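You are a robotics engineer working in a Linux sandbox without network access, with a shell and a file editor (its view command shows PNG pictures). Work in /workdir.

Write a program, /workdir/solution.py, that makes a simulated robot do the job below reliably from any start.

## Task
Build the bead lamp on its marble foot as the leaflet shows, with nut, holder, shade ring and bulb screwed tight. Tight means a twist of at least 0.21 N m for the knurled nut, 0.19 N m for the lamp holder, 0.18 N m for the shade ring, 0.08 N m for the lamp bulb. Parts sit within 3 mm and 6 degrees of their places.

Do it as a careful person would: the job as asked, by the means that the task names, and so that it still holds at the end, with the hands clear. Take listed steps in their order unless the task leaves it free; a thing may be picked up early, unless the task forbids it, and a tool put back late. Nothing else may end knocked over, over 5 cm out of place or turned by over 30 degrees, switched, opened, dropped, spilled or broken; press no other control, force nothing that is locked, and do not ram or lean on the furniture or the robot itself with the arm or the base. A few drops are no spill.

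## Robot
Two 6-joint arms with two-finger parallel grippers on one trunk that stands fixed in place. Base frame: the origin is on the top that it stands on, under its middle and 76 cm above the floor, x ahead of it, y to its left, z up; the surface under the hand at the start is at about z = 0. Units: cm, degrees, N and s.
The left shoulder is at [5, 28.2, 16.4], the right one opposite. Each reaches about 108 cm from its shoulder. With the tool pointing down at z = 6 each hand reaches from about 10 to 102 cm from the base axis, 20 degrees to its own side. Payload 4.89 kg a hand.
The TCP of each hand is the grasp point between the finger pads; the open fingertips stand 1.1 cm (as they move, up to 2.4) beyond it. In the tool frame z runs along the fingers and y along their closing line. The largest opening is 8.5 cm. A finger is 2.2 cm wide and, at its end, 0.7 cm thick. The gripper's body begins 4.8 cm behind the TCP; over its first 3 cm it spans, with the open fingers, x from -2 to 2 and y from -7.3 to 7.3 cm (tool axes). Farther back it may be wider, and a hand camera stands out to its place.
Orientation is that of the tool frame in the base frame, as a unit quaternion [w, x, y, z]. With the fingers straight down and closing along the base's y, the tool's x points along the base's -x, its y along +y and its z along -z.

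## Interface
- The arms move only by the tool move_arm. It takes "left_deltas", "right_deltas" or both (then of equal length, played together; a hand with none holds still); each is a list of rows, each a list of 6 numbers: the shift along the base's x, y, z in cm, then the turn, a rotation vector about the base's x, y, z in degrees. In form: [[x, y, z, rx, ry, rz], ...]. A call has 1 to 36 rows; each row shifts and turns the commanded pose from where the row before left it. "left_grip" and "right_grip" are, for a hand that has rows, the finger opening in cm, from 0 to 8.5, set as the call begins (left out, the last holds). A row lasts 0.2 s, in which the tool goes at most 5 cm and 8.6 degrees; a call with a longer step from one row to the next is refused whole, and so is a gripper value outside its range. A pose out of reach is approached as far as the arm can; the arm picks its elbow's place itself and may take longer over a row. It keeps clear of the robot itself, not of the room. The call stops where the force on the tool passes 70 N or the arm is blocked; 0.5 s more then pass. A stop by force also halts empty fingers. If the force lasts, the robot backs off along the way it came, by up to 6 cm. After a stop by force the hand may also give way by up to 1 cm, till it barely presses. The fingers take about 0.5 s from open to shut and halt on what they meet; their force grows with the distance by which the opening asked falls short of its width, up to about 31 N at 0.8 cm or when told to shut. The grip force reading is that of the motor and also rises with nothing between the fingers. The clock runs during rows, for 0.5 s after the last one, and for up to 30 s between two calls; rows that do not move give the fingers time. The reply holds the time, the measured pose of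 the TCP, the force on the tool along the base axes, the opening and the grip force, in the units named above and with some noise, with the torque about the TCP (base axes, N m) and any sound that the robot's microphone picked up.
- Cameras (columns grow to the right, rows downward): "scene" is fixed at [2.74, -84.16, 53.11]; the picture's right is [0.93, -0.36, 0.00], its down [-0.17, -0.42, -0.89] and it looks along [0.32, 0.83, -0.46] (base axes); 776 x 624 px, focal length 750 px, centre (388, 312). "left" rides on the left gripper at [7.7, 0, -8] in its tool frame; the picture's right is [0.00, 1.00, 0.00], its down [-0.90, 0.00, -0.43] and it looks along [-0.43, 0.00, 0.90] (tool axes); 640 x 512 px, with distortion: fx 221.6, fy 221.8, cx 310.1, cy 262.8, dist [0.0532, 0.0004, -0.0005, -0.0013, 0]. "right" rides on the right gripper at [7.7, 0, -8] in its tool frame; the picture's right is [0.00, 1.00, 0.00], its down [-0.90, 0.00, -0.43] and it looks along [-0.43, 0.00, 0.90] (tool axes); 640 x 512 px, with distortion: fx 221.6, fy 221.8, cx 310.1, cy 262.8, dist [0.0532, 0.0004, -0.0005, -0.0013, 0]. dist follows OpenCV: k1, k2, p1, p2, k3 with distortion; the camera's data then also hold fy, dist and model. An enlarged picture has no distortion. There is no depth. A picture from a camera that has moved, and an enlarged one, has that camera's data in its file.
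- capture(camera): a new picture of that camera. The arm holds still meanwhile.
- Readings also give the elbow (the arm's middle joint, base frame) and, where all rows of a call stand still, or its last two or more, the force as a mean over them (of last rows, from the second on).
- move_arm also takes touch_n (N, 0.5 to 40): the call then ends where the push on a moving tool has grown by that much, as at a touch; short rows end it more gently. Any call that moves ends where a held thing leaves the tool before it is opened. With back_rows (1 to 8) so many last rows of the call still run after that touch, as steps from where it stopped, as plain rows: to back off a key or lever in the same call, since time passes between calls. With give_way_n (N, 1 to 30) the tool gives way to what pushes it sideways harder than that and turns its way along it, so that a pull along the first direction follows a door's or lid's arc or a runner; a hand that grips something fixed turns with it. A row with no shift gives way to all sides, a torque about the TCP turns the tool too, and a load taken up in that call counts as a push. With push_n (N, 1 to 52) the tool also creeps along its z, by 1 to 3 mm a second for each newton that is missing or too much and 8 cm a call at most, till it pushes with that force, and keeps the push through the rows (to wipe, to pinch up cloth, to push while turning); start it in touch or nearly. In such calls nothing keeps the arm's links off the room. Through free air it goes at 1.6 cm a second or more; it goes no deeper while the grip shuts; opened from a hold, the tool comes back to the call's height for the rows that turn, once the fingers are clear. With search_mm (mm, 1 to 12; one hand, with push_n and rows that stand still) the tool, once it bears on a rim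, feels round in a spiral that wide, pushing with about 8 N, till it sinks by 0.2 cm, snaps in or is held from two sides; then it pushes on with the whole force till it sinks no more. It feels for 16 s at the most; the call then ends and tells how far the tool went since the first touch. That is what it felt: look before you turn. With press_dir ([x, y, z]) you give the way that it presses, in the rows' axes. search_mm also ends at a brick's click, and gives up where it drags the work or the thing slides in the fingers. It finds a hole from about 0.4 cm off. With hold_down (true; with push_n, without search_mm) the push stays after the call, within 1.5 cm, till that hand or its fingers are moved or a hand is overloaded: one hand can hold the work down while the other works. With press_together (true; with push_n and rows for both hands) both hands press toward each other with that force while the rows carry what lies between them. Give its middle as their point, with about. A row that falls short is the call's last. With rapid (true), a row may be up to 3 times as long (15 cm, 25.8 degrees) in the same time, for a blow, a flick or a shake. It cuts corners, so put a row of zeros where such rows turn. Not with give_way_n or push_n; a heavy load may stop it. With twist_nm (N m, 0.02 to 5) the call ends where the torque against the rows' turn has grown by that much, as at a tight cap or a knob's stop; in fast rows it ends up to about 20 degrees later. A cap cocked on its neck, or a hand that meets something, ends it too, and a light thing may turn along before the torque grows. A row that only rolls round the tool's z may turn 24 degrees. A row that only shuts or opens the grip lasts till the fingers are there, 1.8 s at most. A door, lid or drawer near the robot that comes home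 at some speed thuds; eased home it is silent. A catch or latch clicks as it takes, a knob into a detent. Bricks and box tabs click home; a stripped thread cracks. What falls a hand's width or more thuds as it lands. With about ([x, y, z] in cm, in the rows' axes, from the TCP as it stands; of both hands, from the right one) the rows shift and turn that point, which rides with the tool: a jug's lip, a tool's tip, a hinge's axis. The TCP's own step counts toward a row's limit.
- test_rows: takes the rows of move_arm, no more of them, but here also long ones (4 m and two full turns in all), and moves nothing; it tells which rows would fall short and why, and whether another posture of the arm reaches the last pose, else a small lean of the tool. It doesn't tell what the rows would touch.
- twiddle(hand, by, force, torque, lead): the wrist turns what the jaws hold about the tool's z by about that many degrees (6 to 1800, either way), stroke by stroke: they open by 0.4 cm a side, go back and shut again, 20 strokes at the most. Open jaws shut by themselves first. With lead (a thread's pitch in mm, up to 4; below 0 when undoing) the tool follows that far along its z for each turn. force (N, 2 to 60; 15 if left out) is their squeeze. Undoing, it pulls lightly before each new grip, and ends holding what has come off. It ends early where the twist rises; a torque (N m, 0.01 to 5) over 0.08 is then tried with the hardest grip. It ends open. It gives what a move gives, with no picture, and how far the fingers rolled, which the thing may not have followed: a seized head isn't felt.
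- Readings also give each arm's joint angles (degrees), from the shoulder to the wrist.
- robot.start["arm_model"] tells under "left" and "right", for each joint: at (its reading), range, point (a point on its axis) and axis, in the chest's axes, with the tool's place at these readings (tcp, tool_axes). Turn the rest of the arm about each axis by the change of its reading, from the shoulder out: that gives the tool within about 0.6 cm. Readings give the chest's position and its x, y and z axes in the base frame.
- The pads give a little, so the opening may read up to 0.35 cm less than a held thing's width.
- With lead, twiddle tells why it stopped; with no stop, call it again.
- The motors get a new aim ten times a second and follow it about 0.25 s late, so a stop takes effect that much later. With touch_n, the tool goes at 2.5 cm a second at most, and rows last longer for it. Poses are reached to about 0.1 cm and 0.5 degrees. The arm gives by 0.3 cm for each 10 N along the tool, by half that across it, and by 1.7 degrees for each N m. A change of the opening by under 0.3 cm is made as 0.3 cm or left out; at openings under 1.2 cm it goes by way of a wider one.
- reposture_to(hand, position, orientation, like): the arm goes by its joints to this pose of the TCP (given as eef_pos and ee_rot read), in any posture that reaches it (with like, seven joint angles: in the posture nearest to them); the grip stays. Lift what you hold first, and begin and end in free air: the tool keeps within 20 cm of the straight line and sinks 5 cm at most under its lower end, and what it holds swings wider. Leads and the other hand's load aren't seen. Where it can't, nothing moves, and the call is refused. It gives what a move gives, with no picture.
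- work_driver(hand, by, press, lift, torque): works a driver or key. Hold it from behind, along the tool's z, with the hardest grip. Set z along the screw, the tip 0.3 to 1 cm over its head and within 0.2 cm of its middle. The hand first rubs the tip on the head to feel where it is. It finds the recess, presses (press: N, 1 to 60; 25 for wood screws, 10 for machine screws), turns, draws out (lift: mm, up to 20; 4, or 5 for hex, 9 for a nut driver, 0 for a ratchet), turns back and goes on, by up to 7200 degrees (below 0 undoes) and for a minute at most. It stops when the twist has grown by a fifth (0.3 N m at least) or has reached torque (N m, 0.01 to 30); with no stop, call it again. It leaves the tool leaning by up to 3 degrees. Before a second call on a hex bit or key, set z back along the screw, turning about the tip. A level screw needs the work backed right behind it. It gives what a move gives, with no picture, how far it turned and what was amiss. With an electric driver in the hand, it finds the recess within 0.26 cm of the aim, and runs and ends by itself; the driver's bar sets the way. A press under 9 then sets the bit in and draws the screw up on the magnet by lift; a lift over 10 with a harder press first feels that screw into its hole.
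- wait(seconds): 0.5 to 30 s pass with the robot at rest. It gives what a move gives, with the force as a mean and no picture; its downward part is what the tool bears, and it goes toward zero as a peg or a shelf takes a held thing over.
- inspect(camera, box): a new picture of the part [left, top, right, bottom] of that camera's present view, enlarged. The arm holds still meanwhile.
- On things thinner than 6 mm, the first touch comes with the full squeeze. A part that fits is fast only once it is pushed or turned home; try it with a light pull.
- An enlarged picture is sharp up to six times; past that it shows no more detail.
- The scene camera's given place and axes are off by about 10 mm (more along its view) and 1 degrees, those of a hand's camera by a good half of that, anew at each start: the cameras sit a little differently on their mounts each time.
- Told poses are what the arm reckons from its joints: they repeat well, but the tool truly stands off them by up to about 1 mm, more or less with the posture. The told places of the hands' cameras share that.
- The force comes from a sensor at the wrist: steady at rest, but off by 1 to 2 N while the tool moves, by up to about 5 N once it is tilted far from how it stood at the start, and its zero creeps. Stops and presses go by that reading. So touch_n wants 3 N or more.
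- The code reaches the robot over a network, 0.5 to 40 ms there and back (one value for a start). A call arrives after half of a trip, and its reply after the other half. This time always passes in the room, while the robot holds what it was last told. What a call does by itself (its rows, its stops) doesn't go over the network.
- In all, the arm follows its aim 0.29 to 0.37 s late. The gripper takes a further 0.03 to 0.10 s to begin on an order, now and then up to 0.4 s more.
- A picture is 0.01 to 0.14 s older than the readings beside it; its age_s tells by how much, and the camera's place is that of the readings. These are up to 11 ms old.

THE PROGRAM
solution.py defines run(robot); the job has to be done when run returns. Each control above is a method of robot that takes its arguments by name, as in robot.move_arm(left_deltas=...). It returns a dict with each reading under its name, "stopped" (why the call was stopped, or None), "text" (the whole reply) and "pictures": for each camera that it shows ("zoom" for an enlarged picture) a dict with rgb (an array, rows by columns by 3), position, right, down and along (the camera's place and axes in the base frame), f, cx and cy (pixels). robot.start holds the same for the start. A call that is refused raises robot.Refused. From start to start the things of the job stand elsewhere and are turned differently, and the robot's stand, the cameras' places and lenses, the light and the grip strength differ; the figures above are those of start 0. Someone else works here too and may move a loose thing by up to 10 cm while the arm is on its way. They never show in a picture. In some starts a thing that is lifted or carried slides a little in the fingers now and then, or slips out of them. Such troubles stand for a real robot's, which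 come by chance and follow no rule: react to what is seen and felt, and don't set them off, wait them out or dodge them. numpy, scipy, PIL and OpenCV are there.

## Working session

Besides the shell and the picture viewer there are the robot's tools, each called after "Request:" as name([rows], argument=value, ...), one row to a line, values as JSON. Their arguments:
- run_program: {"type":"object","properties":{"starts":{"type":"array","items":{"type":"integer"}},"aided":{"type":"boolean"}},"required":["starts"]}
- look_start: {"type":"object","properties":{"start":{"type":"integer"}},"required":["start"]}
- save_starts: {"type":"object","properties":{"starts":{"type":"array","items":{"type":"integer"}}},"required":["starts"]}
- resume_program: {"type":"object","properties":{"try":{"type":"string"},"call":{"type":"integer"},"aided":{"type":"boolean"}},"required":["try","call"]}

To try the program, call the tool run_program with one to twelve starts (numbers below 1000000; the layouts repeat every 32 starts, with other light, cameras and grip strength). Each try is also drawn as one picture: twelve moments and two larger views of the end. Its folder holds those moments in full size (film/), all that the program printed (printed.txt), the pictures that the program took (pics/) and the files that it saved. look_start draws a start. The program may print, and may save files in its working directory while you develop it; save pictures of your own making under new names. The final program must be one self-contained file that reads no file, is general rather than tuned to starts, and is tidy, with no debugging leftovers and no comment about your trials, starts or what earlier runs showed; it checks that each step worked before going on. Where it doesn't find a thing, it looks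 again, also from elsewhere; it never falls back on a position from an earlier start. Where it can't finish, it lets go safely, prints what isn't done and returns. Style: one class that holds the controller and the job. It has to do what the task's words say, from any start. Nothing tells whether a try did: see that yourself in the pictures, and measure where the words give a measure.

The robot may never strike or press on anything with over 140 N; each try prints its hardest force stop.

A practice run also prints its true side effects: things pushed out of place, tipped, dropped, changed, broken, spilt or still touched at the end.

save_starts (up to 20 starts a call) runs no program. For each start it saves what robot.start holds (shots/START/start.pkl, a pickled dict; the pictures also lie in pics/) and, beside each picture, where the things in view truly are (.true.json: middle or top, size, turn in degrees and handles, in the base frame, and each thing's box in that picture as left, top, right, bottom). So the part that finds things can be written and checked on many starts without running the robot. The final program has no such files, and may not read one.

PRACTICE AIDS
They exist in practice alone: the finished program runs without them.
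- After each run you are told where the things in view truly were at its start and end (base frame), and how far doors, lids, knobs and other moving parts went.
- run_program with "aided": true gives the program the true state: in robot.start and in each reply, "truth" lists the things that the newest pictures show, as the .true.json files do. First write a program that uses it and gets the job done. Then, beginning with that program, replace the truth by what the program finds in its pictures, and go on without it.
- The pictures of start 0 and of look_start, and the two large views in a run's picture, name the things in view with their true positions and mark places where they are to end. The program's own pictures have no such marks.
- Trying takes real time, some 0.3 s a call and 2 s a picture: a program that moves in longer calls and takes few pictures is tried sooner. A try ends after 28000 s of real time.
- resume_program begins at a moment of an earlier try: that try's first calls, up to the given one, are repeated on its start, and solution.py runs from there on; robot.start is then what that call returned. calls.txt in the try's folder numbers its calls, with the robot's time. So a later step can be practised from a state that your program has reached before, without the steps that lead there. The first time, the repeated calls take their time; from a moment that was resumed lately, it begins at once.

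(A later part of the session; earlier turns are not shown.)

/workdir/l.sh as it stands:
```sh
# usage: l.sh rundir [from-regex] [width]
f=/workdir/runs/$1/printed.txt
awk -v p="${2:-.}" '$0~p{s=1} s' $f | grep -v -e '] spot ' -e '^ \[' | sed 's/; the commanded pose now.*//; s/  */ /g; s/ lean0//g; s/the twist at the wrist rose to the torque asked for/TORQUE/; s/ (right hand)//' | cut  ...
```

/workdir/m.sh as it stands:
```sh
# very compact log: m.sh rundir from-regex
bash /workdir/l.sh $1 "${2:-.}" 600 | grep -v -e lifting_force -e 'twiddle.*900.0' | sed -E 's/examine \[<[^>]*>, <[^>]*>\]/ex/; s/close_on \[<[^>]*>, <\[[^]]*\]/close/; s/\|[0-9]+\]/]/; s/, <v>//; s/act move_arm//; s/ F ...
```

Request:
run_program(starts=[151,175,182,163,179,188,190,161,170,165,176,169], aided=true)

```text
start 151: the program ran to its end; ended at 1309 s after 762 calls; force stops 0; side effects: none; picture: runs/032_start151/film.png
truly, at the start (base frame, cm): lamp collar middle [43.4, -8.3, 1.4], turned -46.0 degrees; oak bead middle [27.2, -19.5, 2.1], turned -45.0 degrees; lamp spacer middle [22.6, 13.6, 1.3], turned -85.0 degrees; teal bead middle [22.2, 7.6, 1.9], turned -3.0 degrees; lamp spacer middle [23.8, 0.9, 1.3], turned -85.0 degrees; red bead middle [19.0, 26.0, 1.7], turned 74.0 degrees; shade dish middle [29.3, -30.0, 1.4], turned -85.0 degrees; opal shade middle [42.5, -33.1, 4.5], turned -15.0 degrees; shade lid middle [42.5, -19.7, 2.2], turned -53.0 degrees; knurled nut middle [24.8, 31.3, 1.1], turned 168.0 degrees; lamp holder middle [22.1, 19.4, 2.4], turned -85.0 degrees; shade ring middle [25.4, -12.3, 1.6], turned -85.0 degrees; lamp bulb middle [32.5, -10.1, 3.6], turned -85.0 degrees; teapot lid middle [57.6, 29.7, 12.9], turned 115.0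 degrees; leaflet middle [64.1, -19.3, 13.3], turned -88.0 degrees; lid middle [67.4, 11.2, 10.7], turned 95.0 degrees
truly, at the end (base frame, cm): lamp collar middle [34.2, 0.5, 2.3], turned -34.0 degrees; oak bead middle [34.2, 0.6, 4.2], turned -20.0 degrees; lamp spacer middle [34.2, 0.6, 5.9], turned -152.0 degrees; teal bead middle [34.2, 0.6, 7.5], turned -15.0 degrees; lamp spacer middle [34.2, 0.7, 9.0], turned -100.0 degrees; red bead middle [34.2, 0.6, 10.3], turned 84.0 degrees; shade dish middle [34.2, 0.6, 14.3], turned -47.0 degrees; opal shade middle [34.2, 0.6, 17.6], turned -14.0 degrees; shade lid middle [34.2, 0.7, 21.9], turned -53.0 degrees; knurled nut middle [34.2, 0.6, 11.7], turned -133.0 degrees; lamp holder middle [34.2, 0.6, 14.1], turned 5.0 degrees; lamp bulb middle [34.2, 0.6, 16.6], turned -79.0 degrees
truly, parts that move: kettle lid turns from 0 (shut) to 82 (open) degrees: -0 at the start, -0 to -0 on the way, -0 at the end
> True right o1.6 <lid [-0.01  0.    2.57] t0.5 s0.57>
[1285|4987] sight_load [False] -> <lid [ 0.   -0.07  2.5 ] t1.6 s0.63>  TRUE d[ 0.12 -0.06  0.1 ] t0
[1285|4989] spot [<shade [34.26  0.6  17.6 ] t0.0 s0.00>] -> <shade [34.28  0.56 17.6 ] t0.0 s0.79> 
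[1285|4989] sight_guide [lid] -> True [34.28  0.56] TRUE d[ 0.08 -0.04  0.  ] t0
[1293|5006]   act move_arm right [34.24, 0.75, 24.52] F [-0.7, -0.4, 0.1] Mz 0.01 o 1.6 stopped in row 15 (right hand): touch; the commanded pose now lies on the row's line, as far along as the tool got
[1293|5008] sight_load [] -> <lid [ 0.01 -0.06  2.5 ] t1.6 s0.60>  TRUE d[ 0.07 -0.06  0.02] t1
[1293|5008] slip_on [lid] -> True 20.67
[1299|5022] spot [<lid [34.28  0.56 21.9 ] t0.0 s0.00>] -> <lid [34.3   0.65 21.9 ] t0.0 s0.59> 
[1301|5027] spot [<lid [34.28  0.56 21.9 ] t0.0 s0.00>] -> <lid [34.29  0.7  21.9 ] t0.0 s0.63> 
[1301|5027] in_place [lid] -> True <lid [34.26  0.66 21.98] t0.3 s0.61> TRUE d[ 0.06 -0.04  0.08] t0
lid: done
cpu 75.811293988

start 175: the program ran to its end; ended at 1765 s after 1072 calls; force stops 0; side effects: none; picture: runs/032_start175/film.png
truly, at the start (base frame, cm): lamp collar middle [36.0, -8.2, 1.4], turned -94.0 degrees; oak bead middle [22.7, -17.6, 2.1], turned -94.0 degrees; lamp spacer middle [28.9, 25.4, 0.5], turned 47.0 degrees; teal bead middle [21.8, 10.3, 1.9], turned -94.0 degrees; lamp spacer middle [20.9, 2.4, 1.3], turned 11.0 degrees; red bead middle [22.4, 34.8, 1.7], turned -52.0 degrees; shade dish middle [22.1, -27.6, 1.4], turned -94.0 degrees; opal shade middle [37.0, -30.7, 4.5], turned 162.0 degrees; shade lid middle [35.1, -17.4, 2.2], turned -94.0 degrees; knurled nut middle [17.9, 16.8, 1.0], turned -80.0 degrees; lamp holder middle [17.9, 22.5, 2.1], turned -167.0 degrees; shade ring middle [20.9, -9.5, 1.6], turned -94.0 degrees; lamp bulb middle [28.3, -8.4, 3.6], turned -94.0 degrees; leaflet middle [57.4, -22.9, 13.3], turned -99.0 degrees; teapot lid middle [59.2, 27.0, 12.9], turned 106.0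 degrees; lid middle [66.0, 7.2, 10.7], turned 86.0 degrees
truly, at the end (base frame, cm): lamp collar middle [31.6, 1.8, 2.3], turned -130.0 degrees; oak bead middle [31.6, 1.8, 4.2], turned -66.0 degrees; teal bead middle [31.6, 1.8, 7.5], turned -179.0 degrees; shade dish middle [31.6, 1.8, 14.3], turned -94.0 degrees; opal shade middle [31.6, 1.8, 17.6], turned 162.0 degrees; shade lid middle [31.6, 1.8, 21.9], turned -94.0 degrees
-> True right o1.61 <lid [-0.01  0.    2.51] t0.1 s0.58>
[1739|6746] sight_load [False] -> <lid [-0.    0.04  2.51] t0.1 s0.60>  TRUE d[ 0.    0.03 -0.03] t0
[1739|6748] spot [<shade [31.53  1.75 17.6 ] t0.0 s0.00>] -> <shade [31.55  1.79 17.6 ] t0.0 s0.78> 
[1739|6748] sight_guide [lid] -> True [31.55  1.79] TRUE d[-0.05 -0.01  0.  ] t0
[1747|6762]   act move_arm right [31.59, 1.79, 24.41] F [0.4, 0.9, 0.6] Mz 0.0 o 1.61 stopped in row 16 (right hand): touch; the commanded pose now lies on the row's line, as far along as the tool got
[1747|6763] sight_load [] -> <lid [-0.01  0.04  2.51] t0.1 s0.60>  TRUE d[ 0.    0.03 -0.  ] t0
[1747|6763] slip_on [lid] -> True 20.55
[1753|6778] spot [<lid [31.55  1.79 21.9 ] t0.0 s0.00>] -> <lid [31.62  1.82 21.9 ] t0.0 s0.54> 
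[1756|6783] spot [<lid [31.55  1.79 21.9 ] t0.0 s0.00>] -> <lid [31.62  1.81 21.9 ] t0.0 s0.64> 
[1756|6783] in_place [lid] -> True <lid [31.62  1.85 21.89] t0.5 s0.60> TRUE d[ 0.02  0.05 -0.01] t0
lid: done
cpu 81.702140551

start 182: the program ran to its end; ended at 1409 s after 1593 calls; force stops 0; side effects: none; picture: runs/032_start182/film.png
truly, at the start (base frame, cm): lamp collar middle [37.7, -16.9, 1.4], turned -97.0 degrees; oak bead middle [22.8, -26.5, 2.1], turned -109.0 degrees; lamp spacer middle [25.2, 10.0, 1.3], turned 88.0 degrees; teal bead middle [21.2, 2.6, 1.9], turned 141.0 degrees; lamp spacer middle [20.0, -3.4, 1.1], turned 11.0 degrees; red bead middle [28.7, 19.9, 1.7], turned -28.0 degrees; shade dish middle [22.8, -35.5, 1.4], turned -97.0 degrees; opal shade middle [36.2, -43.1, 4.4], turned 61.0 degrees; shade lid middle [36.4, -26.0, 2.2], turned -97.0 degrees; knurled nut middle [27.2, 26.6, 1.3], turned -97.0 degrees; lamp holder middle [25.8, 14.3, 2.4], turned -97.0 degrees; shade ring middle [22.6, -17.3, 1.6], turned -97.0 degrees; lamp bulb middle [30.0, -16.7, 3.6], turned -97.0 degrees; teapot lid middle [62.7, 17.1, 12.9], turned 103.0 degrees; leaflet middle [57.4, -31.6, 13.3], turned -96.0 degrees; lid middle [68.5, -3.0, 10.7], turned 83.0 degrees
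truly, at the end (base frame, cm): lamp collar middle [33.6, -6.5, 2.3], turned -134.0 degrees; oak bead middle [33.6, -6.5, 4.2], turned 168.0 degrees; teal bead middle [33.7, -6.5, 7.5], turned 55.0 degrees; shade dish middle [33.6, -6.5, 14.3], turned -126.0 degrees; opal shade middle [33.6, -6.5, 17.6], turned -28.0 degrees; shade lid middle [33.6, -6.5, 21.9], turned -97.0 degrees
truly, parts that move: kettle lid turns from 0 (shut) to 82 (open) degrees: -0 at the start, -0 to -0 on the way, -0 at the end
44 -26.03   4.46] yaw-0 lean0>] -> [<lid [ 36.43 -25.99   2.15] t0.0 s0.56>, <v>]  TRUE d[ 0.03  0.01 -0.05] t0
[1378|5333] close_on [<lid [ 36.43 -25.99   2.15] t0.0 s0.56>, <[ 36.43 -25.99   4.67] yaw-0 lean0>] -> True right o1.61 <lid [0.04 0.   2.51] t0.0 s0.56>
[1384|5347] sight_load [False] -> <lid [-0.03  0.04  2.51] t0.0 s0.61>  TRUE d[ 0.07  0.   -0.03] t0
[1384|5350] spot [<shade [33.59 -6.52 17.6 ] t0.0 s0.00>] -> <shade [33.63 -6.49 17.6 ] t0.0 s0.77> 
[1384|5350] sight_guide [lid] -> True [33.63 -6.49] TRUE d[0.03 0.01 0.  ] t0
[1392|5371] sight_load [] -> <lid [-0.04  0.03  2.51] t0.0 s0.59>  TRUE d[0.09 0.03 0.01] t0
[1392|5371] slip_on [lid] -> True 20.56
[1398|5387] spot [<lid [33.63 -6.49 21.9 ] t0.0 s0.00>] -> <lid [33.66 -6.48 21.9 ] t0.0 s0.54> 
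[1400|5392] spot [<lid [33.63 -6.49 21.9 ] t0.0 s0.00>] -> <lid [33.61 -6.49 21.9 ] t0.0 s0.64> 
[1400|5392] in_place [lid] -> True <lid [33.61 -6.48 21.9 ] t0.5 s0.59> TRUE d[0.01 0.02 0.  ] t0
lid: done
cpu 86.052582941

start 163: the program ran to its end; ended at 1783 s after 1106 calls; force stops 0; side effects: none; picture: runs/032_start163/film.png
truly, at the start (base frame, cm): lamp collar middle [44.6, -15.4, 1.3], turned 148.0 degrees; oak bead middle [34.4, -29.4, 2.1], turned 95.0 degrees; teal bead middle [25.3, 1.2, 1.9], turned -174.0 degrees; lamp spacer middle [21.0, -9.1, 1.3], turned -7.0 degrees; red bead middle [20.7, 15.4, 1.7], turned -84.0 degrees; shade dish middle [29.6, -39.9, 1.4], turned -84.0 degrees; opal shade middle [43.3, -44.4, 4.4], turned -113.0 degrees; shade lid middle [43.6, -27.0, 2.2], turned 85.0 degrees; knurled nut middle [20.0, 21.6, 1.3], turned -84.0 degrees; lamp holder middle [24.1, 6.9, 2.4], turned -112.0 degrees; shade ring middle [26.2, -27.3, 1.6], turned 89.0 degrees; lamp bulb middle [36.7, -18.5, 2.0], turned 63.0 degrees; lid middle [66.9, 2.0, 10.7], turned 96.0 degrees; teapot lid middle [56.6, 20.3, 12.9], turned 116.0 degrees; sugar bowl lid middle [52.1, -0.6, 7.6], turned 96.0 degrees; poetry book middle [40.8, -61.3, 3.3], turned 92.0 degrees
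truly, at the end (base frame, cm): lamp collar middle [33.9, -9.3, 2.3], turned 101.0 degrees; oak bead middle [33.8, -9.3, 4.2], turned 95.0 degrees; lamp spacer middle [33.8, -9.3, 9.0], turned 39.0 degrees; teal bead middle [33.8, -9.3, 7.5], turned 115.0 degrees; lamp spacer middle [33.8, -9.3, 5.9], turned -60.0 degrees; red bead middle [33.8, -9.3, 10.3], turned -72.0 degrees; shade dish middle [33.8, -9.2, 14.3], turned -19.0 degrees; opal shade middle [33.9, -9.3, 17.6], turned -18.0 degrees; shade lid middle [33.9, -9.3, 21.9], turned 85.0 degrees; knurled nut middle [33.8, -9.3, 11.7], turned -26.0 degrees; lamp holder middle [33.8, -9.3, 14.1], turned -23.0 degrees; lamp bulb middle [33.8, -9.3, 16.6], turned -111.0 degrees
truly, parts that move: kettle lid turns from 0 (shut) to 82 (open) degrees: -0 at the start, -0 to -0 on the way, -0 at the end
n0>] -> True right o1.6 <lid [0.03 0.   2.54] t0.4 s0.60>
[1759|6830] sight_load [False] -> <lid [ 0.02 -0.    2.54] t0.4 s0.58>  TRUE d[-0.03  0.04 -0.01] t0
[1759|6832] spot [<shade [33.84 -9.25 17.6 ] t0.0 s0.00>] -> <shade [33.84 -9.23 17.6 ] t0.0 s0.80> 
[1759|6832] sight_guide [lid] -> True [33.84 -9.23] TRUE d[-0.06  0.07  0.  ] t0
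[1767|6847]   act move_arm right [33.91, -9.21, 24.46] F [0.1, -0.2, 1.8] Mz 0.01 o 1.6 stopped in row 16 (right hand): touch; the commanded pose now lies on the row's line, as far along as the tool got
[1767|6849] sight_load [] -> <lid [-0.02  0.01  2.54] t0.4 s0.57>  TRUE d[0.02 0.08 0.02] t0
[1767|6849] slip_on [lid] -> True 20.57
[1773|6863] spot [<lid [33.84 -9.23 21.9 ] t0.0 s0.00>] -> <lid [33.9  -9.21 21.9 ] t0.0 s0.62> 
[1775|6867] spot [<lid [33.84 -9.23 21.9 ] t0.0 s0.00>] -> <lid [33.87 -9.24 21.9 ] t0.0 s0.63> 
[1775|6867] in_place [lid] -> True <lid [33.87 -9.24 21.9 ] t0.4 s0.62> TRUE d[-0.03  0.06  0.  ] t0
lid: done
cpu 80.341647473

start 179: the program ran to its end; ended at 1455 s after 1127 calls; force stops 0; side effects: none; picture: runs/032_start179/film.png
truly, at the start (base frame, cm): lamp collar middle [38.5, -9.7, 1.4], turned -82.0 degrees; oak bead middle [29.2, -21.2, 2.1], turned -110.0 degrees; lamp spacer middle [17.9, 23.3, 1.3], turned -125.0 degrees; teal bead middle [20.8, 5.6, 1.9], turned -82.0 degrees; lamp spacer middle [18.7, -2.9, 1.3], turned -50.0 degrees; red bead middle [14.7, 29.6, 1.7], turned 96.0 degrees; shade dish middle [28.7, -31.5, 1.4], turned -82.0 degrees; opal shade middle [41.0, -30.0, 4.5], turned -82.0 degrees; shade lid middle [40.8, -19.8, 2.2], turned 92.0 degrees; knurled nut middle [20.3, 28.8, 1.3], turned -112.0 degrees; lamp holder middle [14.9, 16.4, 2.2], turned -67.0 degrees; shade ring middle [24.4, -12.2, 1.6], turned -39.0 degrees; lamp bulb middle [30.9, -11.5, 3.6], turned -82.0 degrees; lid middle [64.8, 11.4, 10.7], turned 98.0 degrees; sugar bowl lid middle [50.1, 8.3, 7.6], turned 98.0 degrees; teapot lid middle [54.1, 29.4, 12.9], turned 118.0 degrees
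truly, at the end (base frame, cm): lamp collar middle [32.2, -0.7, 2.3], turned -73.0 degrees; oak bead middle [32.1, -0.7, 4.2], turned -45.0 degrees; lamp spacer middle [32.1, -0.8, 5.9], turned -155.0 degrees; teal bead middle [32.2, -0.7, 7.5], turned -115.0 degrees; lamp spacer middle [32.2, -0.7, 9.0], turned -111.0 degrees; red bead middle [32.1, -0.7, 10.3], turned -62.0 degrees; shade dish middle [32.2, -0.7, 14.3], turned -89.0 degrees; opal shade middle [32.3, -0.7, 17.6], turned -82.0 degrees; shade lid middle [32.3, -0.7, 21.9], turned 137.0 degrees; knurled nut middle [32.2, -0.7, 11.7], turned -21.0 degrees; lamp holder middle [32.2, -0.7, 14.1], turned 9.0 degrees
truly, parts that move: kettle lid turns from 0 (shut) to 82 (open) degrees: -0 at the start, -0 to -0 on the way, -0 at the end
9   4.68] yaw-45 lean0>] -> [<lid [ 40.73 -19.81   2.15] t0.0 s0.55>, <v>]  TRUE d[-0.07 -0.01 -0.05] t0
[1424|5653] close_on [<lid [ 40.73 -19.81   2.15] t0.0 s0.55>, <[ 40.73 -19.81   4.67] yaw-45 lean0>] -> True right o1.57 <lid [0.03 0.   2.54] t0.4 s0.55>
[1430|5668] sight_load [False] -> <lid [0.08 0.   2.54] t0.4 s0.60>  TRUE d[-0.05 -0.03  0.06] t0
[1430|5670] spot [<shade [32.12 -0.68 17.6 ] t0.0 s0.00>] -> <shade [32.18 -0.7  17.6 ] t0.0 s0.77> 
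[1430|5670] sight_guide [lid] -> True [32.18 -0.7 ] TRUE d[-0.12 -0.    0.  ] t0
[1438|5689] sight_load [] -> <lid [ 0.05 -0.01  2.54] t0.4 s0.58>  TRUE d[-0.11 -0.01  0.05] t0
[1438|5689] slip_on [lid] -> True 20.60
[1444|5706] spot [<lid [32.18 -0.7  21.9 ] t0.0 s0.00>] -> <lid [32.2  -0.66 21.9 ] t0.0 s0.59> 
[1446|5711] spot [<lid [32.18 -0.7  21.9 ] t0.0 s0.00>] -> <lid [32.18 -0.71 21.9 ] t0.0 s0.61> 
[1446|5711] in_place [lid] -> True <lid [32.2  -0.69 21.88] t0.2 s0.59> TRUE d[-0.1   0.01 -0.02] t0
lid: done
cpu 96.922134066

start 188: the program ran to its end; ended at 1634 s after 994 calls; force stops 0; side effects: none; picture: runs/032_start188/film.png
truly, at the start (base frame, cm): lamp collar middle [43.8, -7.4, 1.4], turned -80.0 degrees; oak bead middle [29.2, -19.2, 2.1], turned -80.0 degrees; lamp spacer middle [20.8, 13.9, 1.3], turned -80.0 degrees; teal bead middle [21.9, 7.7, 1.9], turned -80.0 degrees; lamp spacer middle [20.0, -1.5, 1.0], turned 112.0 degrees; red bead middle [18.8, 25.7, 1.7], turned -80.0 degrees; shade dish middle [30.9, -29.1, 1.4], turned -80.0 degrees; opal shade middle [47.2, -32.3, 4.2], turned 97.0 degrees; shade lid middle [43.3, -19.6, 2.2], turned -96.0 degrees; knurled nut middle [17.8, 31.8, 1.3], turned -80.0 degrees; lamp holder middle [19.9, 19.6, 2.4], turned -80.0 degrees; shade ring middle [25.6, -11.7, 1.6], turned -80.0 degrees; lamp bulb middle [36.2, -10.4, 2.1], turned 25.0 degrees; teapot lid middle [54.4, 32.6, 12.9], turned 120.0 degrees; lid middle [65.7, 14.9, 10.7], turned 100.0 degrees; sugar bowl lid middle [51.1, 11.4, 7.6], turned 100.0 degrees
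truly, at the end (base frame, cm): lamp collar middle [33.5, 1.8, 2.3], turned -70.0 degrees; oak bead middle [33.4, 1.7, 4.2], turned -73.0 degrees; lamp spacer middle [33.4, 1.8, 5.9], turned -150.0 degrees; teal bead middle [33.5, 1.8, 7.5], turned -105.0 degrees; lamp spacer middle [33.5, 1.8, 9.0], turned 34.0 degrees; red bead middle [33.5, 1.8, 10.3], turned -155.0 degrees; shade dish middle [33.5, 1.8, 14.3], turned 5.0 degrees; opal shade middle [33.5, 1.7, 17.6], turned 154.0 degrees; shade lid middle [33.5, 1.7, 21.9], turned -97.0 degrees; knurled nut middle [33.5, 1.8, 11.7], turned -156.0 degrees; lamp bulb middle [33.5, 1.8, 16.6], turned -136.0 degrees
truly, parts that move: kettle lid turns from 0 (shut) to 82 (open) degrees: -0 at the start, -0 to -0 on the way, -0 at the end
0 lean0>] -> True right o1.57 <lid [0.04 0.   2.5 ] t0.3 s0.57>
[1610|6451] sight_load [False] -> <lid [0.06 0.   2.4 ] t1.1 s0.63>  TRUE d[-0.    0.04  0.13] t0
[1610|6454] spot [<shade [33.47  1.74 17.6 ] t0.0 s0.00>] -> <shade [33.51  1.73 17.6 ] t0.0 s0.78> 
[1610|6454] sight_guide [lid] -> True [33.51  1.73] TRUE d[0.01 0.03 0.  ] t0
[1617|6472]   act move_arm right [33.5, 1.73, 24.44] F [-0.8, -0.2, 0.9] Mz 0.03 o 1.57 stopped in row 16 (right hand): touch; the commanded pose now lies on the row's line, as far along as the tool got
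[1617|6474] sight_load [] -> <lid [0.07 0.04 2.4 ] t1.1 s0.60>  TRUE d[-0.03  0.06  0.14] t0
[1617|6474] slip_on [lid] -> True 20.69
[1623|6486] spot [<lid [33.51  1.73 21.9 ] t0.0 s0.00>] -> <lid [33.54  1.76 21.9 ] t0.0 s0.58> 
[1626|6490] spot [<lid [33.51  1.73 21.9 ] t0.0 s0.00>] -> <lid [33.49  1.79 21.9 ] t0.0 s0.64> 
[1626|6490] in_place [lid] -> True <lid [33.48  1.76 21.96] t0.4 s0.63> TRUE d[-0.02  0.06  0.06] t0
lid: done
cpu 91.371122474

start 190: the program ran to its end; ended at 1531 s after 889 calls; force stops 0; side effects: none; picture: runs/032_start190/film.png
truly, at the start (base frame, cm): lamp collar middle [40.6, -11.4, 1.4], turned -85.0 degrees; oak bead middle [32.4, -22.8, 2.1], turned 18.0 degrees; lamp spacer middle [25.9, 29.0, 0.9], turned 68.0 degrees; teal bead middle [27.6, 7.4, 1.6], turned 131.0 degrees; red bead middle [22.0, 22.8, 1.7], turned -85.0 degrees; shade dish middle [29.7, -32.7, 1.4], turned -85.0 degrees; opal shade middle [22.2, -11.6, 4.2], turned 116.0 degrees; shade lid middle [45.6, -37.5, 1.9], turned 102.0 degrees; knurled nut middle [21.4, 29.0, 1.3], turned -85.0 degrees; lamp holder middle [22.6, 16.7, 2.4], turned -85.0 degrees; shade ring middle [24.0, -20.8, 1.6], turned 112.0 degrees; lamp bulb middle [33.0, -12.8, 3.6], turned -85.0 degrees; teapot lid middle [58.1, 27.0, 12.9], turned 115.0 degrees; lid middle [67.9, 8.4, 10.7], turned 95.0 degrees; sugar bowl lid middle [53.0, 6.1, 7.6], turned 95.0 degrees; teapot middle [58.2, 26.6, 5.9], turned 115.0 degrees
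truly, at the end (base frame, cm): lamp collar middle [34.2, -2.2, 2.3], turned -84.0 degrees; oak bead middle [34.3, -2.2, 4.2], turned -29.0 degrees; lamp spacer middle [34.2, -2.2, 9.0], turned 50.0 degrees; teal bead middle [34.3, -2.2, 7.5], turned 119.0 degrees; lamp spacer middle [34.3, -2.2, 5.9], turned -40.0 degrees; red bead middle [34.3, -2.2, 10.3], turned -168.0 degrees; shade dish middle [34.3, -2.2, 14.3], turned -63.0 degrees; opal shade middle [34.3, -2.3, 17.6], turned 145.0 degrees; shade lid middle [34.3, -2.4, 21.9], turned 177.0 degrees; knurled nut middle [34.3, -2.2, 11.7], turned 13.0 degrees; lamp bulb middle [34.3, -2.2, 16.6], turned -39.0 degrees
truly, parts that move: kettle lid turns from 0 (shut) to 82 (open) degrees: -0 at the start, -0 to -0 on the way, -0 at the end
0>] -> True right o1.61 <lid [-0.01  0.    2.52] t0.3 s0.59>
[1506|5682] sight_load [False] -> <lid [0.02 0.2  2.41] t1.3 s0.62>  TRUE d[-0.06  0.23  0.13] t0
[1506|5685] spot [<shade [34.25 -2.16 17.6 ] t0.0 s0.00>] -> <shade [34.26 -2.16 17.6 ] t0.0 s0.79> 
[1506|5685] sight_guide [lid] -> True [34.26 -2.16] TRUE d[-0.04  0.14  0.  ] t0
[1514|5701]   act move_arm right [34.24, -2.4, 24.46] F [-1.0, -0.6, 0.3] Mz 0.0 o 1.61 stopped in row 16 (right hand): touch; the commanded pose now lies on the row's line, as far along as the tool got
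[1514|5703] sight_load [] -> <lid [0.03 0.15 2.41] t1.3 s0.61>  TRUE d[-0.06  0.18  0.15] t0
[1514|5703] slip_on [lid] -> True 20.70
[1520|5720] spot [<lid [34.26 -2.16 21.9 ] t0.0 s0.00>] -> <lid [34.31 -2.28 21.9 ] t0.0 s0.60> 
[1522|5725] spot [<lid [34.26 -2.16 21.9 ] t0.0 s0.00>] -> <lid [34.26 -2.24 21.9 ] t0.0 s0.64> 
[1522|5725] in_place [lid] -> True <lid [34.24 -2.27 21.97] t1.0 s0.61> TRUE d[-0.06  0.13  0.07] t0
lid: done
cpu 86.234367751

start 161: the program ran to its end; ended at 1408 s after 837 calls; force stops 0; side effects: none; picture: runs/032_start161/film.png
truly, at the start (base frame, cm): lamp collar middle [39.6, -6.9, 1.4], turned -81.0 degrees; oak bead middle [31.1, -18.3, 2.1], turned 84.0 degrees; lamp spacer middle [17.0, 14.5, 1.1], turned -25.0 degrees; teal bead middle [21.7, 8.1, 1.9], turned -81.0 degrees; lamp spacer middle [19.6, -1.1, 1.0], turned -149.0 degrees; red bead middle [16.4, 24.4, 1.7], turned -82.0 degrees; shade dish middle [30.1, -28.8, 1.4], turned -81.0 degrees; opal shade middle [45.3, -28.9, 4.5], turned 10.0 degrees; shade lid middle [40.7, -16.1, 2.2], turned -81.0 degrees; knurled nut middle [18.0, 32.3, 1.3], turned -81.0 degrees; lamp holder middle [22.6, 22.6, 2.4], turned -47.0 degrees; shade ring middle [22.7, -12.1, 1.6], turned -6.0 degrees; lamp bulb middle [32.1, -8.8, 3.6], turned -81.0 degrees; teapot lid middle [54.7, 32.4, 12.9], turned 119.0 degrees; lid middle [65.6, 14.5, 10.7], turned 99.0 degrees; sugar bowl lid middle [51.0, 11.3, 7.6], turned 99.0 degrees
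truly, at the end (base frame, cm): lamp collar middle [33.1, 2.0, 2.3], turned -139.0 degrees; oak bead middle [33.0, 2.0, 4.2], turned 74.0 degrees; lamp spacer middle [33.1, 2.0, 5.9], turned 38.0 degrees; teal bead middle [33.0, 2.0, 7.5], turned -107.0 degrees; lamp spacer middle [33.0, 2.0, 9.0], turned 128.0 degrees; red bead middle [33.1, 2.0, 10.3], turned -127.0 degrees; shade dish middle [33.0, 2.0, 14.3], turned 3.0 degrees; opal shade middle [33.0, 2.0, 17.6], turned 10.0 degrees; shade lid middle [32.9, 2.0, 21.9], turned -96.0 degrees; knurled nut middle [33.1, 2.0, 11.7], turned -158.0 degrees; lamp holder middle [33.1, 2.0, 14.1], turned 43.0 degrees; lamp bulb middle [33.1, 2.0, 16.6], turned -94.0 degrees
truly, parts that move: kettle lid turns from 0 (shut) to 82 (open) degrees: -0 at the start, -0 to -0 on the way, -0 at the end
4.67] yaw15 lean0>] -> True right o1.56 <lid [0.05 0.   2.54] t0.3 s0.57>
[1384|5842] sight_load [False] -> <lid [0.03 0.06 2.43] t0.7 s0.62>  TRUE d[0.21 0.1  0.03] t0
[1384|5845] spot [<shade [33.05  2.07 17.6 ] t0.0 s0.00>] -> <shade [33.08  2.08 17.6 ] t0.0 s0.77> 
[1384|5845] sight_guide [lid] -> True [33.08  2.08] TRUE d[0.08 0.08 0.  ] t0
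[1392|5864]   act move_arm right [33.11, 2.0, 24.42] F [-0.5, 0.4, 1.5] Mz 0.02 o 1.56 stopped in row 15 (right hand): touch; the commanded pose now lies on the row's line, as far along as the tool got
[1392|5866] sight_load [] -> <lid [0.07 0.06 2.43] t0.7 s0.57>  TRUE d[0.17 0.07 0.09] t0
[1392|5866] slip_on [lid] -> True 20.64
[1397|5886] spot [<lid [33.08  2.08 21.9 ] t0.0 s0.00>] -> <lid [33.1   2.04 21.9 ] t0.0 s0.58> 
[1400|5892] spot [<lid [33.08  2.08 21.9 ] t0.0 s0.00>] -> <lid [33.07  2.08 21.9 ] t0.0 s0.62> 
[1400|5892] in_place [lid] -> True <lid [33.06  2.05 21.96] t0.6 s0.60> TRUE d[0.16 0.05 0.06] t0
lid: done
cpu 78.887596787

start 170: the program ran to its end; ended at 1502 s after 853 calls; force stops 0; side effects: none; picture: runs/032_start170/film.png
truly, at the start (base frame, cm): lamp collar middle [39.2, -5.0, 1.4], turned -81.0 degrees; oak bead middle [29.1, -16.3, 2.1], turned 52.0 degrees; lamp spacer middle [20.2, 16.0, 1.3], turned -81.0 degrees; teal bead middle [21.2, 9.9, 1.9], turned -81.0 degrees; lamp spacer middle [22.2, 3.5, 1.3], turned -81.0 degrees; red bead middle [14.2, 27.2, 1.4], turned -59.0 degrees; shade dish middle [29.9, -27.0, 1.4], turned -81.0 degrees; opal shade middle [45.1, -26.5, 4.5], turned 128.0 degrees; shade lid middle [40.4, -14.1, 2.2], turned -81.0 degrees; knurled nut middle [21.8, 33.9, 0.9], turned 66.0 degrees; lamp holder middle [14.7, 20.7, 2.1], turned 96.0 degrees; shade ring middle [22.5, -8.8, 1.6], turned -105.0 degrees; lamp bulb middle [31.7, -6.9, 3.6], turned -81.0 degrees; teapot lid middle [54.0, 34.5, 12.9], turned 119.0 degrees; lid middle [65.1, 16.7, 10.7], turned 99.0 degrees; teapot middle [54.2, 34.2, 5.9], turned 119.0 degrees
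truly, at the end (base frame, cm): lamp collar middle [32.7, 3.9, 2.3], turned -137.0 degrees; oak bead middle [32.7, 3.9, 4.2], turned 43.0 degrees; lamp spacer middle [32.8, 3.8, 5.9], turned -29.0 degrees; teal bead middle [32.7, 3.9, 7.5], turned -136.0 degrees; lamp spacer middle [32.8, 3.8, 9.0], turned -155.0 degrees; red bead middle [32.7, 3.9, 10.3], turned -97.0 degrees; shade dish middle [32.8, 3.8, 14.3], turned -148.0 degrees; opal shade middle [32.8, 3.8, 17.6], turned 127.0 degrees; shade lid middle [32.8, 3.9, 21.9], turned -21.0 degrees; knurled nut middle [32.7, 3.9, 11.7], turned -159.0 degrees
] -> True right o1.58 <lid [0.01 0.   2.48] t0.3 s0.59>
[1476|5830] sight_load [False] -> <lid [ 0.01 -0.    2.48] t0.3 s0.65>  TRUE d[-0.02  0.03 -0.03] t1
[1476|5832] spot [<shade [32.75  3.85 17.6 ] t0.0 s0.00>] -> <shade [32.74  3.86 17.6 ] t0.0 s0.80> 
[1476|5832] sight_guide [lid] -> True [32.74  3.86] TRUE d[-0.06  0.06  0.  ] t0
[1484|5851]   act move_arm right [32.71, 3.84, 24.4] F [0.3, 0.0, 1.5] Mz 0.01 o 1.58 stopped in row 16 (right hand): touch; the commanded pose now lies on the row's line, as far along as the tool got
[1484|5853] sight_load [] -> <lid [-0.02  0.02  2.48] t0.3 s0.63>  TRUE d[-0.06 -0.03  0.02] t0
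[1484|5853] slip_on [lid] -> True 20.57
[1490|5874] spot [<lid [32.74  3.86 21.9 ] t0.0 s0.00>] -> <lid [32.75  3.86 21.9 ] t0.0 s0.62> 
[1493|5880] spot [<lid [32.74  3.86 21.9 ] t0.0 s0.00>] -> <lid [32.73  3.87 21.9 ] t0.0 s0.66> 
[1493|5880] in_place [lid] -> True <lid [32.73  3.87 21.92] t0.4 s0.64> TRUE d[-0.07 -0.03  0.02] t0
lid: done
cpu 101.304040211

start 165: the program ran to its end; ended at 1455 s after 950 calls; force stops 0; side effects: none; picture: runs/032_start165/film.png
truly, at the start (base frame, cm): lamp collar middle [36.7, -9.8, 1.4], turned -93.0 degrees; oak bead middle [22.5, -18.6, 2.1], turned -33.0 degrees; lamp spacer middle [22.6, 14.8, 1.3], turned -93.0 degrees; teal bead middle [22.2, 8.6, 1.9], turned -93.0 degrees; lamp spacer middle [21.9, 2.1, 1.3], turned -93.0 degrees; red bead middle [23.2, 26.7, 1.7], turned -93.0 degrees; shade dish middle [23.0, -29.3, 1.4], turned -93.0 degrees; opal shade middle [35.2, -34.0, 4.5], turned -145.0 degrees; shade lid middle [35.9, -19.0, 2.2], turned -93.0 degrees; knurled nut middle [23.5, 32.9, 1.3], turned -93.0 degrees; lamp holder middle [22.9, 20.6, 2.4], turned -93.0 degrees; shade ring middle [21.6, -11.2, 1.6], turned -93.0 degrees; lamp bulb middle [29.0, -10.1, 3.6], turned -93.0 degrees; leaflet middle [58.0, -24.8, 13.3], turned -84.0 degrees; teapot lid middle [59.5, 25.7, 12.9], turned 107.0 degrees; lid middle [66.6, 6.0, 10.7], turned 87.0 degrees
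truly, at the end (base frame, cm): lamp collar middle [32.2, 0.2, 2.3], turned -65.0 degrees; oak bead middle [32.2, 0.2, 4.2], turned -11.0 degrees; teal bead middle [32.2, 0.2, 7.5], turned -57.0 degrees; shade dish middle [32.1, 0.2, 14.3], turned -87.0 degrees; opal shade middle [32.0, 0.2, 17.6], turned -146.0 degrees; shade lid middle [32.0, 0.3, 21.9], turned -78.0 degrees; lamp bulb middle [32.2, 0.2, 16.6], turned -118.0 degrees
truly, parts that move: kettle lid turns from 0 (shut) to 82 (open) degrees: -0 at the start, -0 to -0 on the way, -0 at the end
6   4.84] yaw-15 lean0>] -> [<lid [ 35.98 -19.01   2.15] t0.0 s0.56>, <v>]  TRUE d[ 0.08 -0.01 -0.05] t0
[1424|5799] close_on [<lid [ 35.98 -19.01   2.15] t0.0 s0.56>, <[ 35.98 -19.01   4.67] yaw-15 lean0>] -> True right o1.55 <lid [-0.03  0.    2.53] t0.2 s0.56>
[1431|5817] sight_load [False] -> <lid [-0.08  0.05  2.53] t0.2 s0.58>  TRUE d[ 0.14 -0.01 -0.04] t0
[1431|5819] spot [<shade [32.1   0.25 17.6 ] t0.0 s0.00>] -> <shade [32.07  0.27 17.6 ] t0.0 s0.77> 
[1431|5819] sight_guide [lid] -> True [32.07  0.27] TRUE d[0.07 0.07 0.  ] t0
[1438|5839] sight_load [] -> <lid [-0.1   0.01  2.53] t0.2 s0.56>  TRUE d[ 0.14 -0.04 -0.01] t0
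[1438|5839] slip_on [lid] -> True 20.54
[1444|5858] spot [<lid [32.07  0.27 21.9 ] t0.0 s0.00>] -> <lid [32.13  0.3  21.9 ] t0.0 s0.53> 
[1447|5864] spot [<lid [32.07  0.27 21.9 ] t0.0 s0.00>] -> <lid [32.1   0.34 21.9 ] t0.0 s0.62> 
[1447|5864] in_place [lid] -> True <lid [32.09  0.31 21.94] t0.7 s0.58> TRUE d[0.09 0.01 0.04] t0
lid: done
cpu 83.144733938

start 176: the program ran to its end; ended at 1298 s after 1039 calls; force stops 0; side effects: none; picture: runs/032_start176/film.png
truly, at the start (base frame, cm): lamp collar middle [34.4, -13.1, 1.4], turned -96.0 degrees; oak bead middle [23.5, -21.0, 2.1], turned -110.0 degrees; lamp spacer middle [21.8, 12.2, 1.3], turned -96.0 degrees; teal bead middle [21.1, 6.1, 1.9], turned -96.0 degrees; lamp spacer middle [20.4, -0.4, 1.3], turned -96.0 degrees; shade dish middle [19.0, -30.8, 1.4], turned -70.0 degrees; opal shade middle [33.8, -39.9, 4.2], turned -145.0 degrees; shade lid middle [33.1, -22.2, 2.2], turned -96.0 degrees; knurled nut middle [23.9, 30.3, 1.3], turned -96.0 degrees; shade ring middle [19.3, -13.6, 1.6], turned -96.0 degrees; lamp bulb middle [26.7, -13.0, 3.6], turned -96.0 degrees; teapot lid middle [59.3, 20.9, 12.9], turned 104.0 degrees; teapot middle [59.4, 20.6, 5.9], turned 104.0 degrees; leaflet middle [55.3, -29.4, 13.3], turned -91.0 degrees; kettle lid middle [55.8, 47.7, 21.5], turned to -0.0 degrees (shut 0.0, open 82.0); lid middle [65.2, 0.8, 10.7], turned 84.0 degrees
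truly, at the end (base frame, cm): oak bead middle [30.6, -2.9, 4.2], turned -139.0 degrees; teal bead middle [30.5, -2.9, 7.5], turned -137.0 degrees; shade dish middle [30.6, -2.9, 14.3], turned -100.0 degrees; opal shade middle [30.6, -2.8, 17.6], turned -56.0 degrees; shade lid middle [30.6, -2.8, 21.9], turned -36.0 degrees
truly, parts that move: kettle lid turns from 0 (shut) to 82 (open) degrees: -0 at the start, -0 to -0 on the way, -0 at the end
] -> True right o1.6 <lid [0.   0.   2.57] t0.1 s0.56>
[1273|4849] sight_load [False] -> <lid [ 0.03 -0.08  2.57] t0.1 s0.61>  TRUE d[-0.03 -0.06 -0.03] t0
[1273|4852] spot [<shade [30.57 -2.88 17.6 ] t0.0 s0.00>] -> <shade [30.56 -2.89 17.6 ] t0.0 s0.79> 
[1273|4852] sight_guide [lid] -> True [30.56 -2.89] TRUE d[-0.04 -0.09  0.  ] t0
[1281|4875]   act move_arm right [30.61, -2.79, 24.47] F [-0.2, 0.7, 1.0] Mz 0.03 o 1.6 stopped in row 16 (right hand): touch; the commanded pose now lies on the row's line, as far along as the tool got
[1281|4876] sight_load [] -> <lid [ 0.05 -0.08  2.57] t0.1 s0.61>  TRUE d[-0.04 -0.07 -0.  ] t0
[1281|4876] slip_on [lid] -> True 20.55
[1288|4897] spot [<lid [30.56 -2.89 21.9 ] t0.0 s0.00>] -> <lid [30.6  -2.86 21.9 ] t0.0 s0.55> 
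[1290|4901] spot [<lid [30.56 -2.89 21.9 ] t0.0 s0.00>] -> <lid [30.59 -2.78 21.9 ] t0.0 s0.62> 
[1290|4901] in_place [lid] -> True <lid [30.58 -2.83 21.97] t0.3 s0.59> TRUE d[-0.02 -0.03  0.07] t0
lid: done
cpu 80.454338376

start 169: the program ran to its end; ended at 430 s after 327 calls; force stops 0; side effects: none; picture: runs/032_start169/film.png
truly, at the start (base frame, cm): lamp collar middle [35.7, -13.8, 1.4], turned -94.0 degrees; oak bead middle [22.4, -23.1, 2.1], turned -94.0 degrees; lamp spacer middle [26.1, 10.1, 0.9], turned -103.0 degrees; teal bead middle [21.5, 4.8, 1.9], turned -94.0 degrees; lamp spacer middle [17.3, -3.0, 1.1], turned -27.0 degrees; red bead middle [22.7, 22.9, 1.7], turned -94.0 degrees; shade dish middle [21.7, -33.1, 1.4], turned -94.0 degrees; opal shade middle [31.2, -39.6, 4.4], turned 175.0 degrees; shade lid middle [34.8, -23.0, 2.2], turned -94.0 degrees; knurled nut middle [23.1, 29.1, 1.3], turned -94.0 degrees; lamp holder middle [17.6, 16.1, 2.1], turned 128.0 degrees; shade ring middle [19.4, -13.4, 1.6], turned 141.0 degrees; lamp bulb middle [28.0, -14.0, 3.6], turned -94.0 degrees; teapot lid middle [58.9, 21.4, 12.9], turned 106.0 degrees; teapot middle [59.0, 21.1, 5.9], turned 106.0 degrees; lid middle [65.8, 1.6, 10.7], turned 86.0 degrees
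truly, at the end (base frame, cm): lamp collar middle [31.4, -3.6, 2.4], turned -132.0 degrees; oak bead middle [31.4, -3.6, 4.2], turned -127.0 degrees; lamp spacer middle [31.4, -3.7, 6.0], turned -91.0 degrees; teal bead middle [31.3, -3.7, 7.5], turned -124.0 degrees; lamp spacer middle [13.4, -1.6, 0.5], turned -8.0 degrees; red bead middle [22.7, 22.9, 1.7], turned -94.0 degrees; shade dish middle [21.7, -33.1, 1.4], turned -94.0 degrees; opal shade middle [31.2, -39.6, 4.4], turned 175.0 degrees; shade lid middle [34.8, -23.0, 2.2], turned -94.0 degrees; knurled nut middle [23.1, 29.1, 1.3], turned -94.0 degrees; lamp holder middle [17.6, 16.1, 2.1], turned 128.0 degrees; shade ring middle [19.4, -13.4, 1.6], turned 141.0 degrees; lamp bulb middle [28.0, -14.0, 3.6], turned -94.0 degrees
truly, parts that move: kettle lid turns from 0 (shut) to 82 (open) degrees: -0 at the start, -0 to -0 on the way, -0 at the end
e hand fell short
[396|877]   act move_arm right [55.8, -39.38, 11.04] F [-5.4, 0.9, 3.4] Mz 0.35 o 5.6 stopped in row 4 (right hand): touch; the commanded pose now lies on the row's line, as far along as the tool got
Setback: the hand fell short
[405|894]   act move_arm right [55.76, -39.42, 10.9] F [-6.1, 0.7, 5.0] Mz 0.17 o 5.57 stopped in row 4 (right hand): touch; the commanded pose now lies on the row's line, as far along as the tool got
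Setback: the hand fell short
[414|908]   act move_arm right [55.76, -39.39, 10.92] F [-6.6, 0.7, 4.5] Mz 0.29 o 5.49 stopped in row 4 (right hand): touch; the commanded pose now lies on the row's line, as far along as the tool got
Stopped: the hand fell short. Not done: spacer, red bead, nut, holder, dish, ring, bulb, shade, lid.
[423|925]   act move_arm right [55.82, -39.33, 11.09] F [-4.7, 0.7, 4.1] Mz 0.27 o 5.49 stopped in row 4 (right hand): touch; the commanded pose now lies on the row's line, as far along as the tool got
cpu 58.582627294
```

```bash
cd /workdir; bash m.sh 032_start169 'teal bead: done' 220 | head -90; ls; ls runs 2>/dev/null | tail -15
```

```text
teal bead: done
[302] ex -> [<spacer [17.06 -3.05 1.12] t42.2 s0.70>] d[-0.24 -0.05 0.02] t44
[310] close yaw-0>] -> True right o1.99 <spacer [-0.01 0. 2.94] t137.7 s0.70>
[311]  right [17.04, -3.03, 6.57]: the held thing left the tool; the commanded pose is now the measured one
[319] ex -> [None] 
The spacer is not where it was.
[328] survey spacer(20,-29 t88 s0.46)
[341] ex -> [<spacer [ 21.45 -29.04 1.37] t55.0 s0.37>] d[ -9.95 -25.34 -4.63] t0
The spacer is not where it was.
[351] survey spacer(53,-43 t84 s0.59)
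Setback: the hand fell short
[369]  right [55.62, -38.7, 10.8]: touch
Setback: the hand fell short
[378]  right [55.84, -39.25, 11.06]: touch
Setback: the hand fell short
[387]  right [55.75, -39.38, 10.96]: touch
Setback: the hand fell short
[396]  right [55.8, -39.38, 11.04]: touch
Setback: the hand fell short
[405]  right [55.76, -39.42, 10.9]: touch
Setback: the hand fell short
[414]  right [55.76, -39.39, 10.92]: touch
Stopped: the hand fell short. Not done: spacer, red bead, nut, holder, dish, ring, bulb, shade, lid.
[423]  right [55.82, -39.33, 11.09]: touch
cpu 58.582627294 
dev
l.sh
m.sh
p.sh
pics
runs
shots
solution.py
start0
tab.py
031_start151
031_start154
031_start155
032_start151
032_start161
032_start163
032_start165
032_start169
032_start170
032_start175
032_start176
032_start179
032_start182
032_start188
032_start190
```

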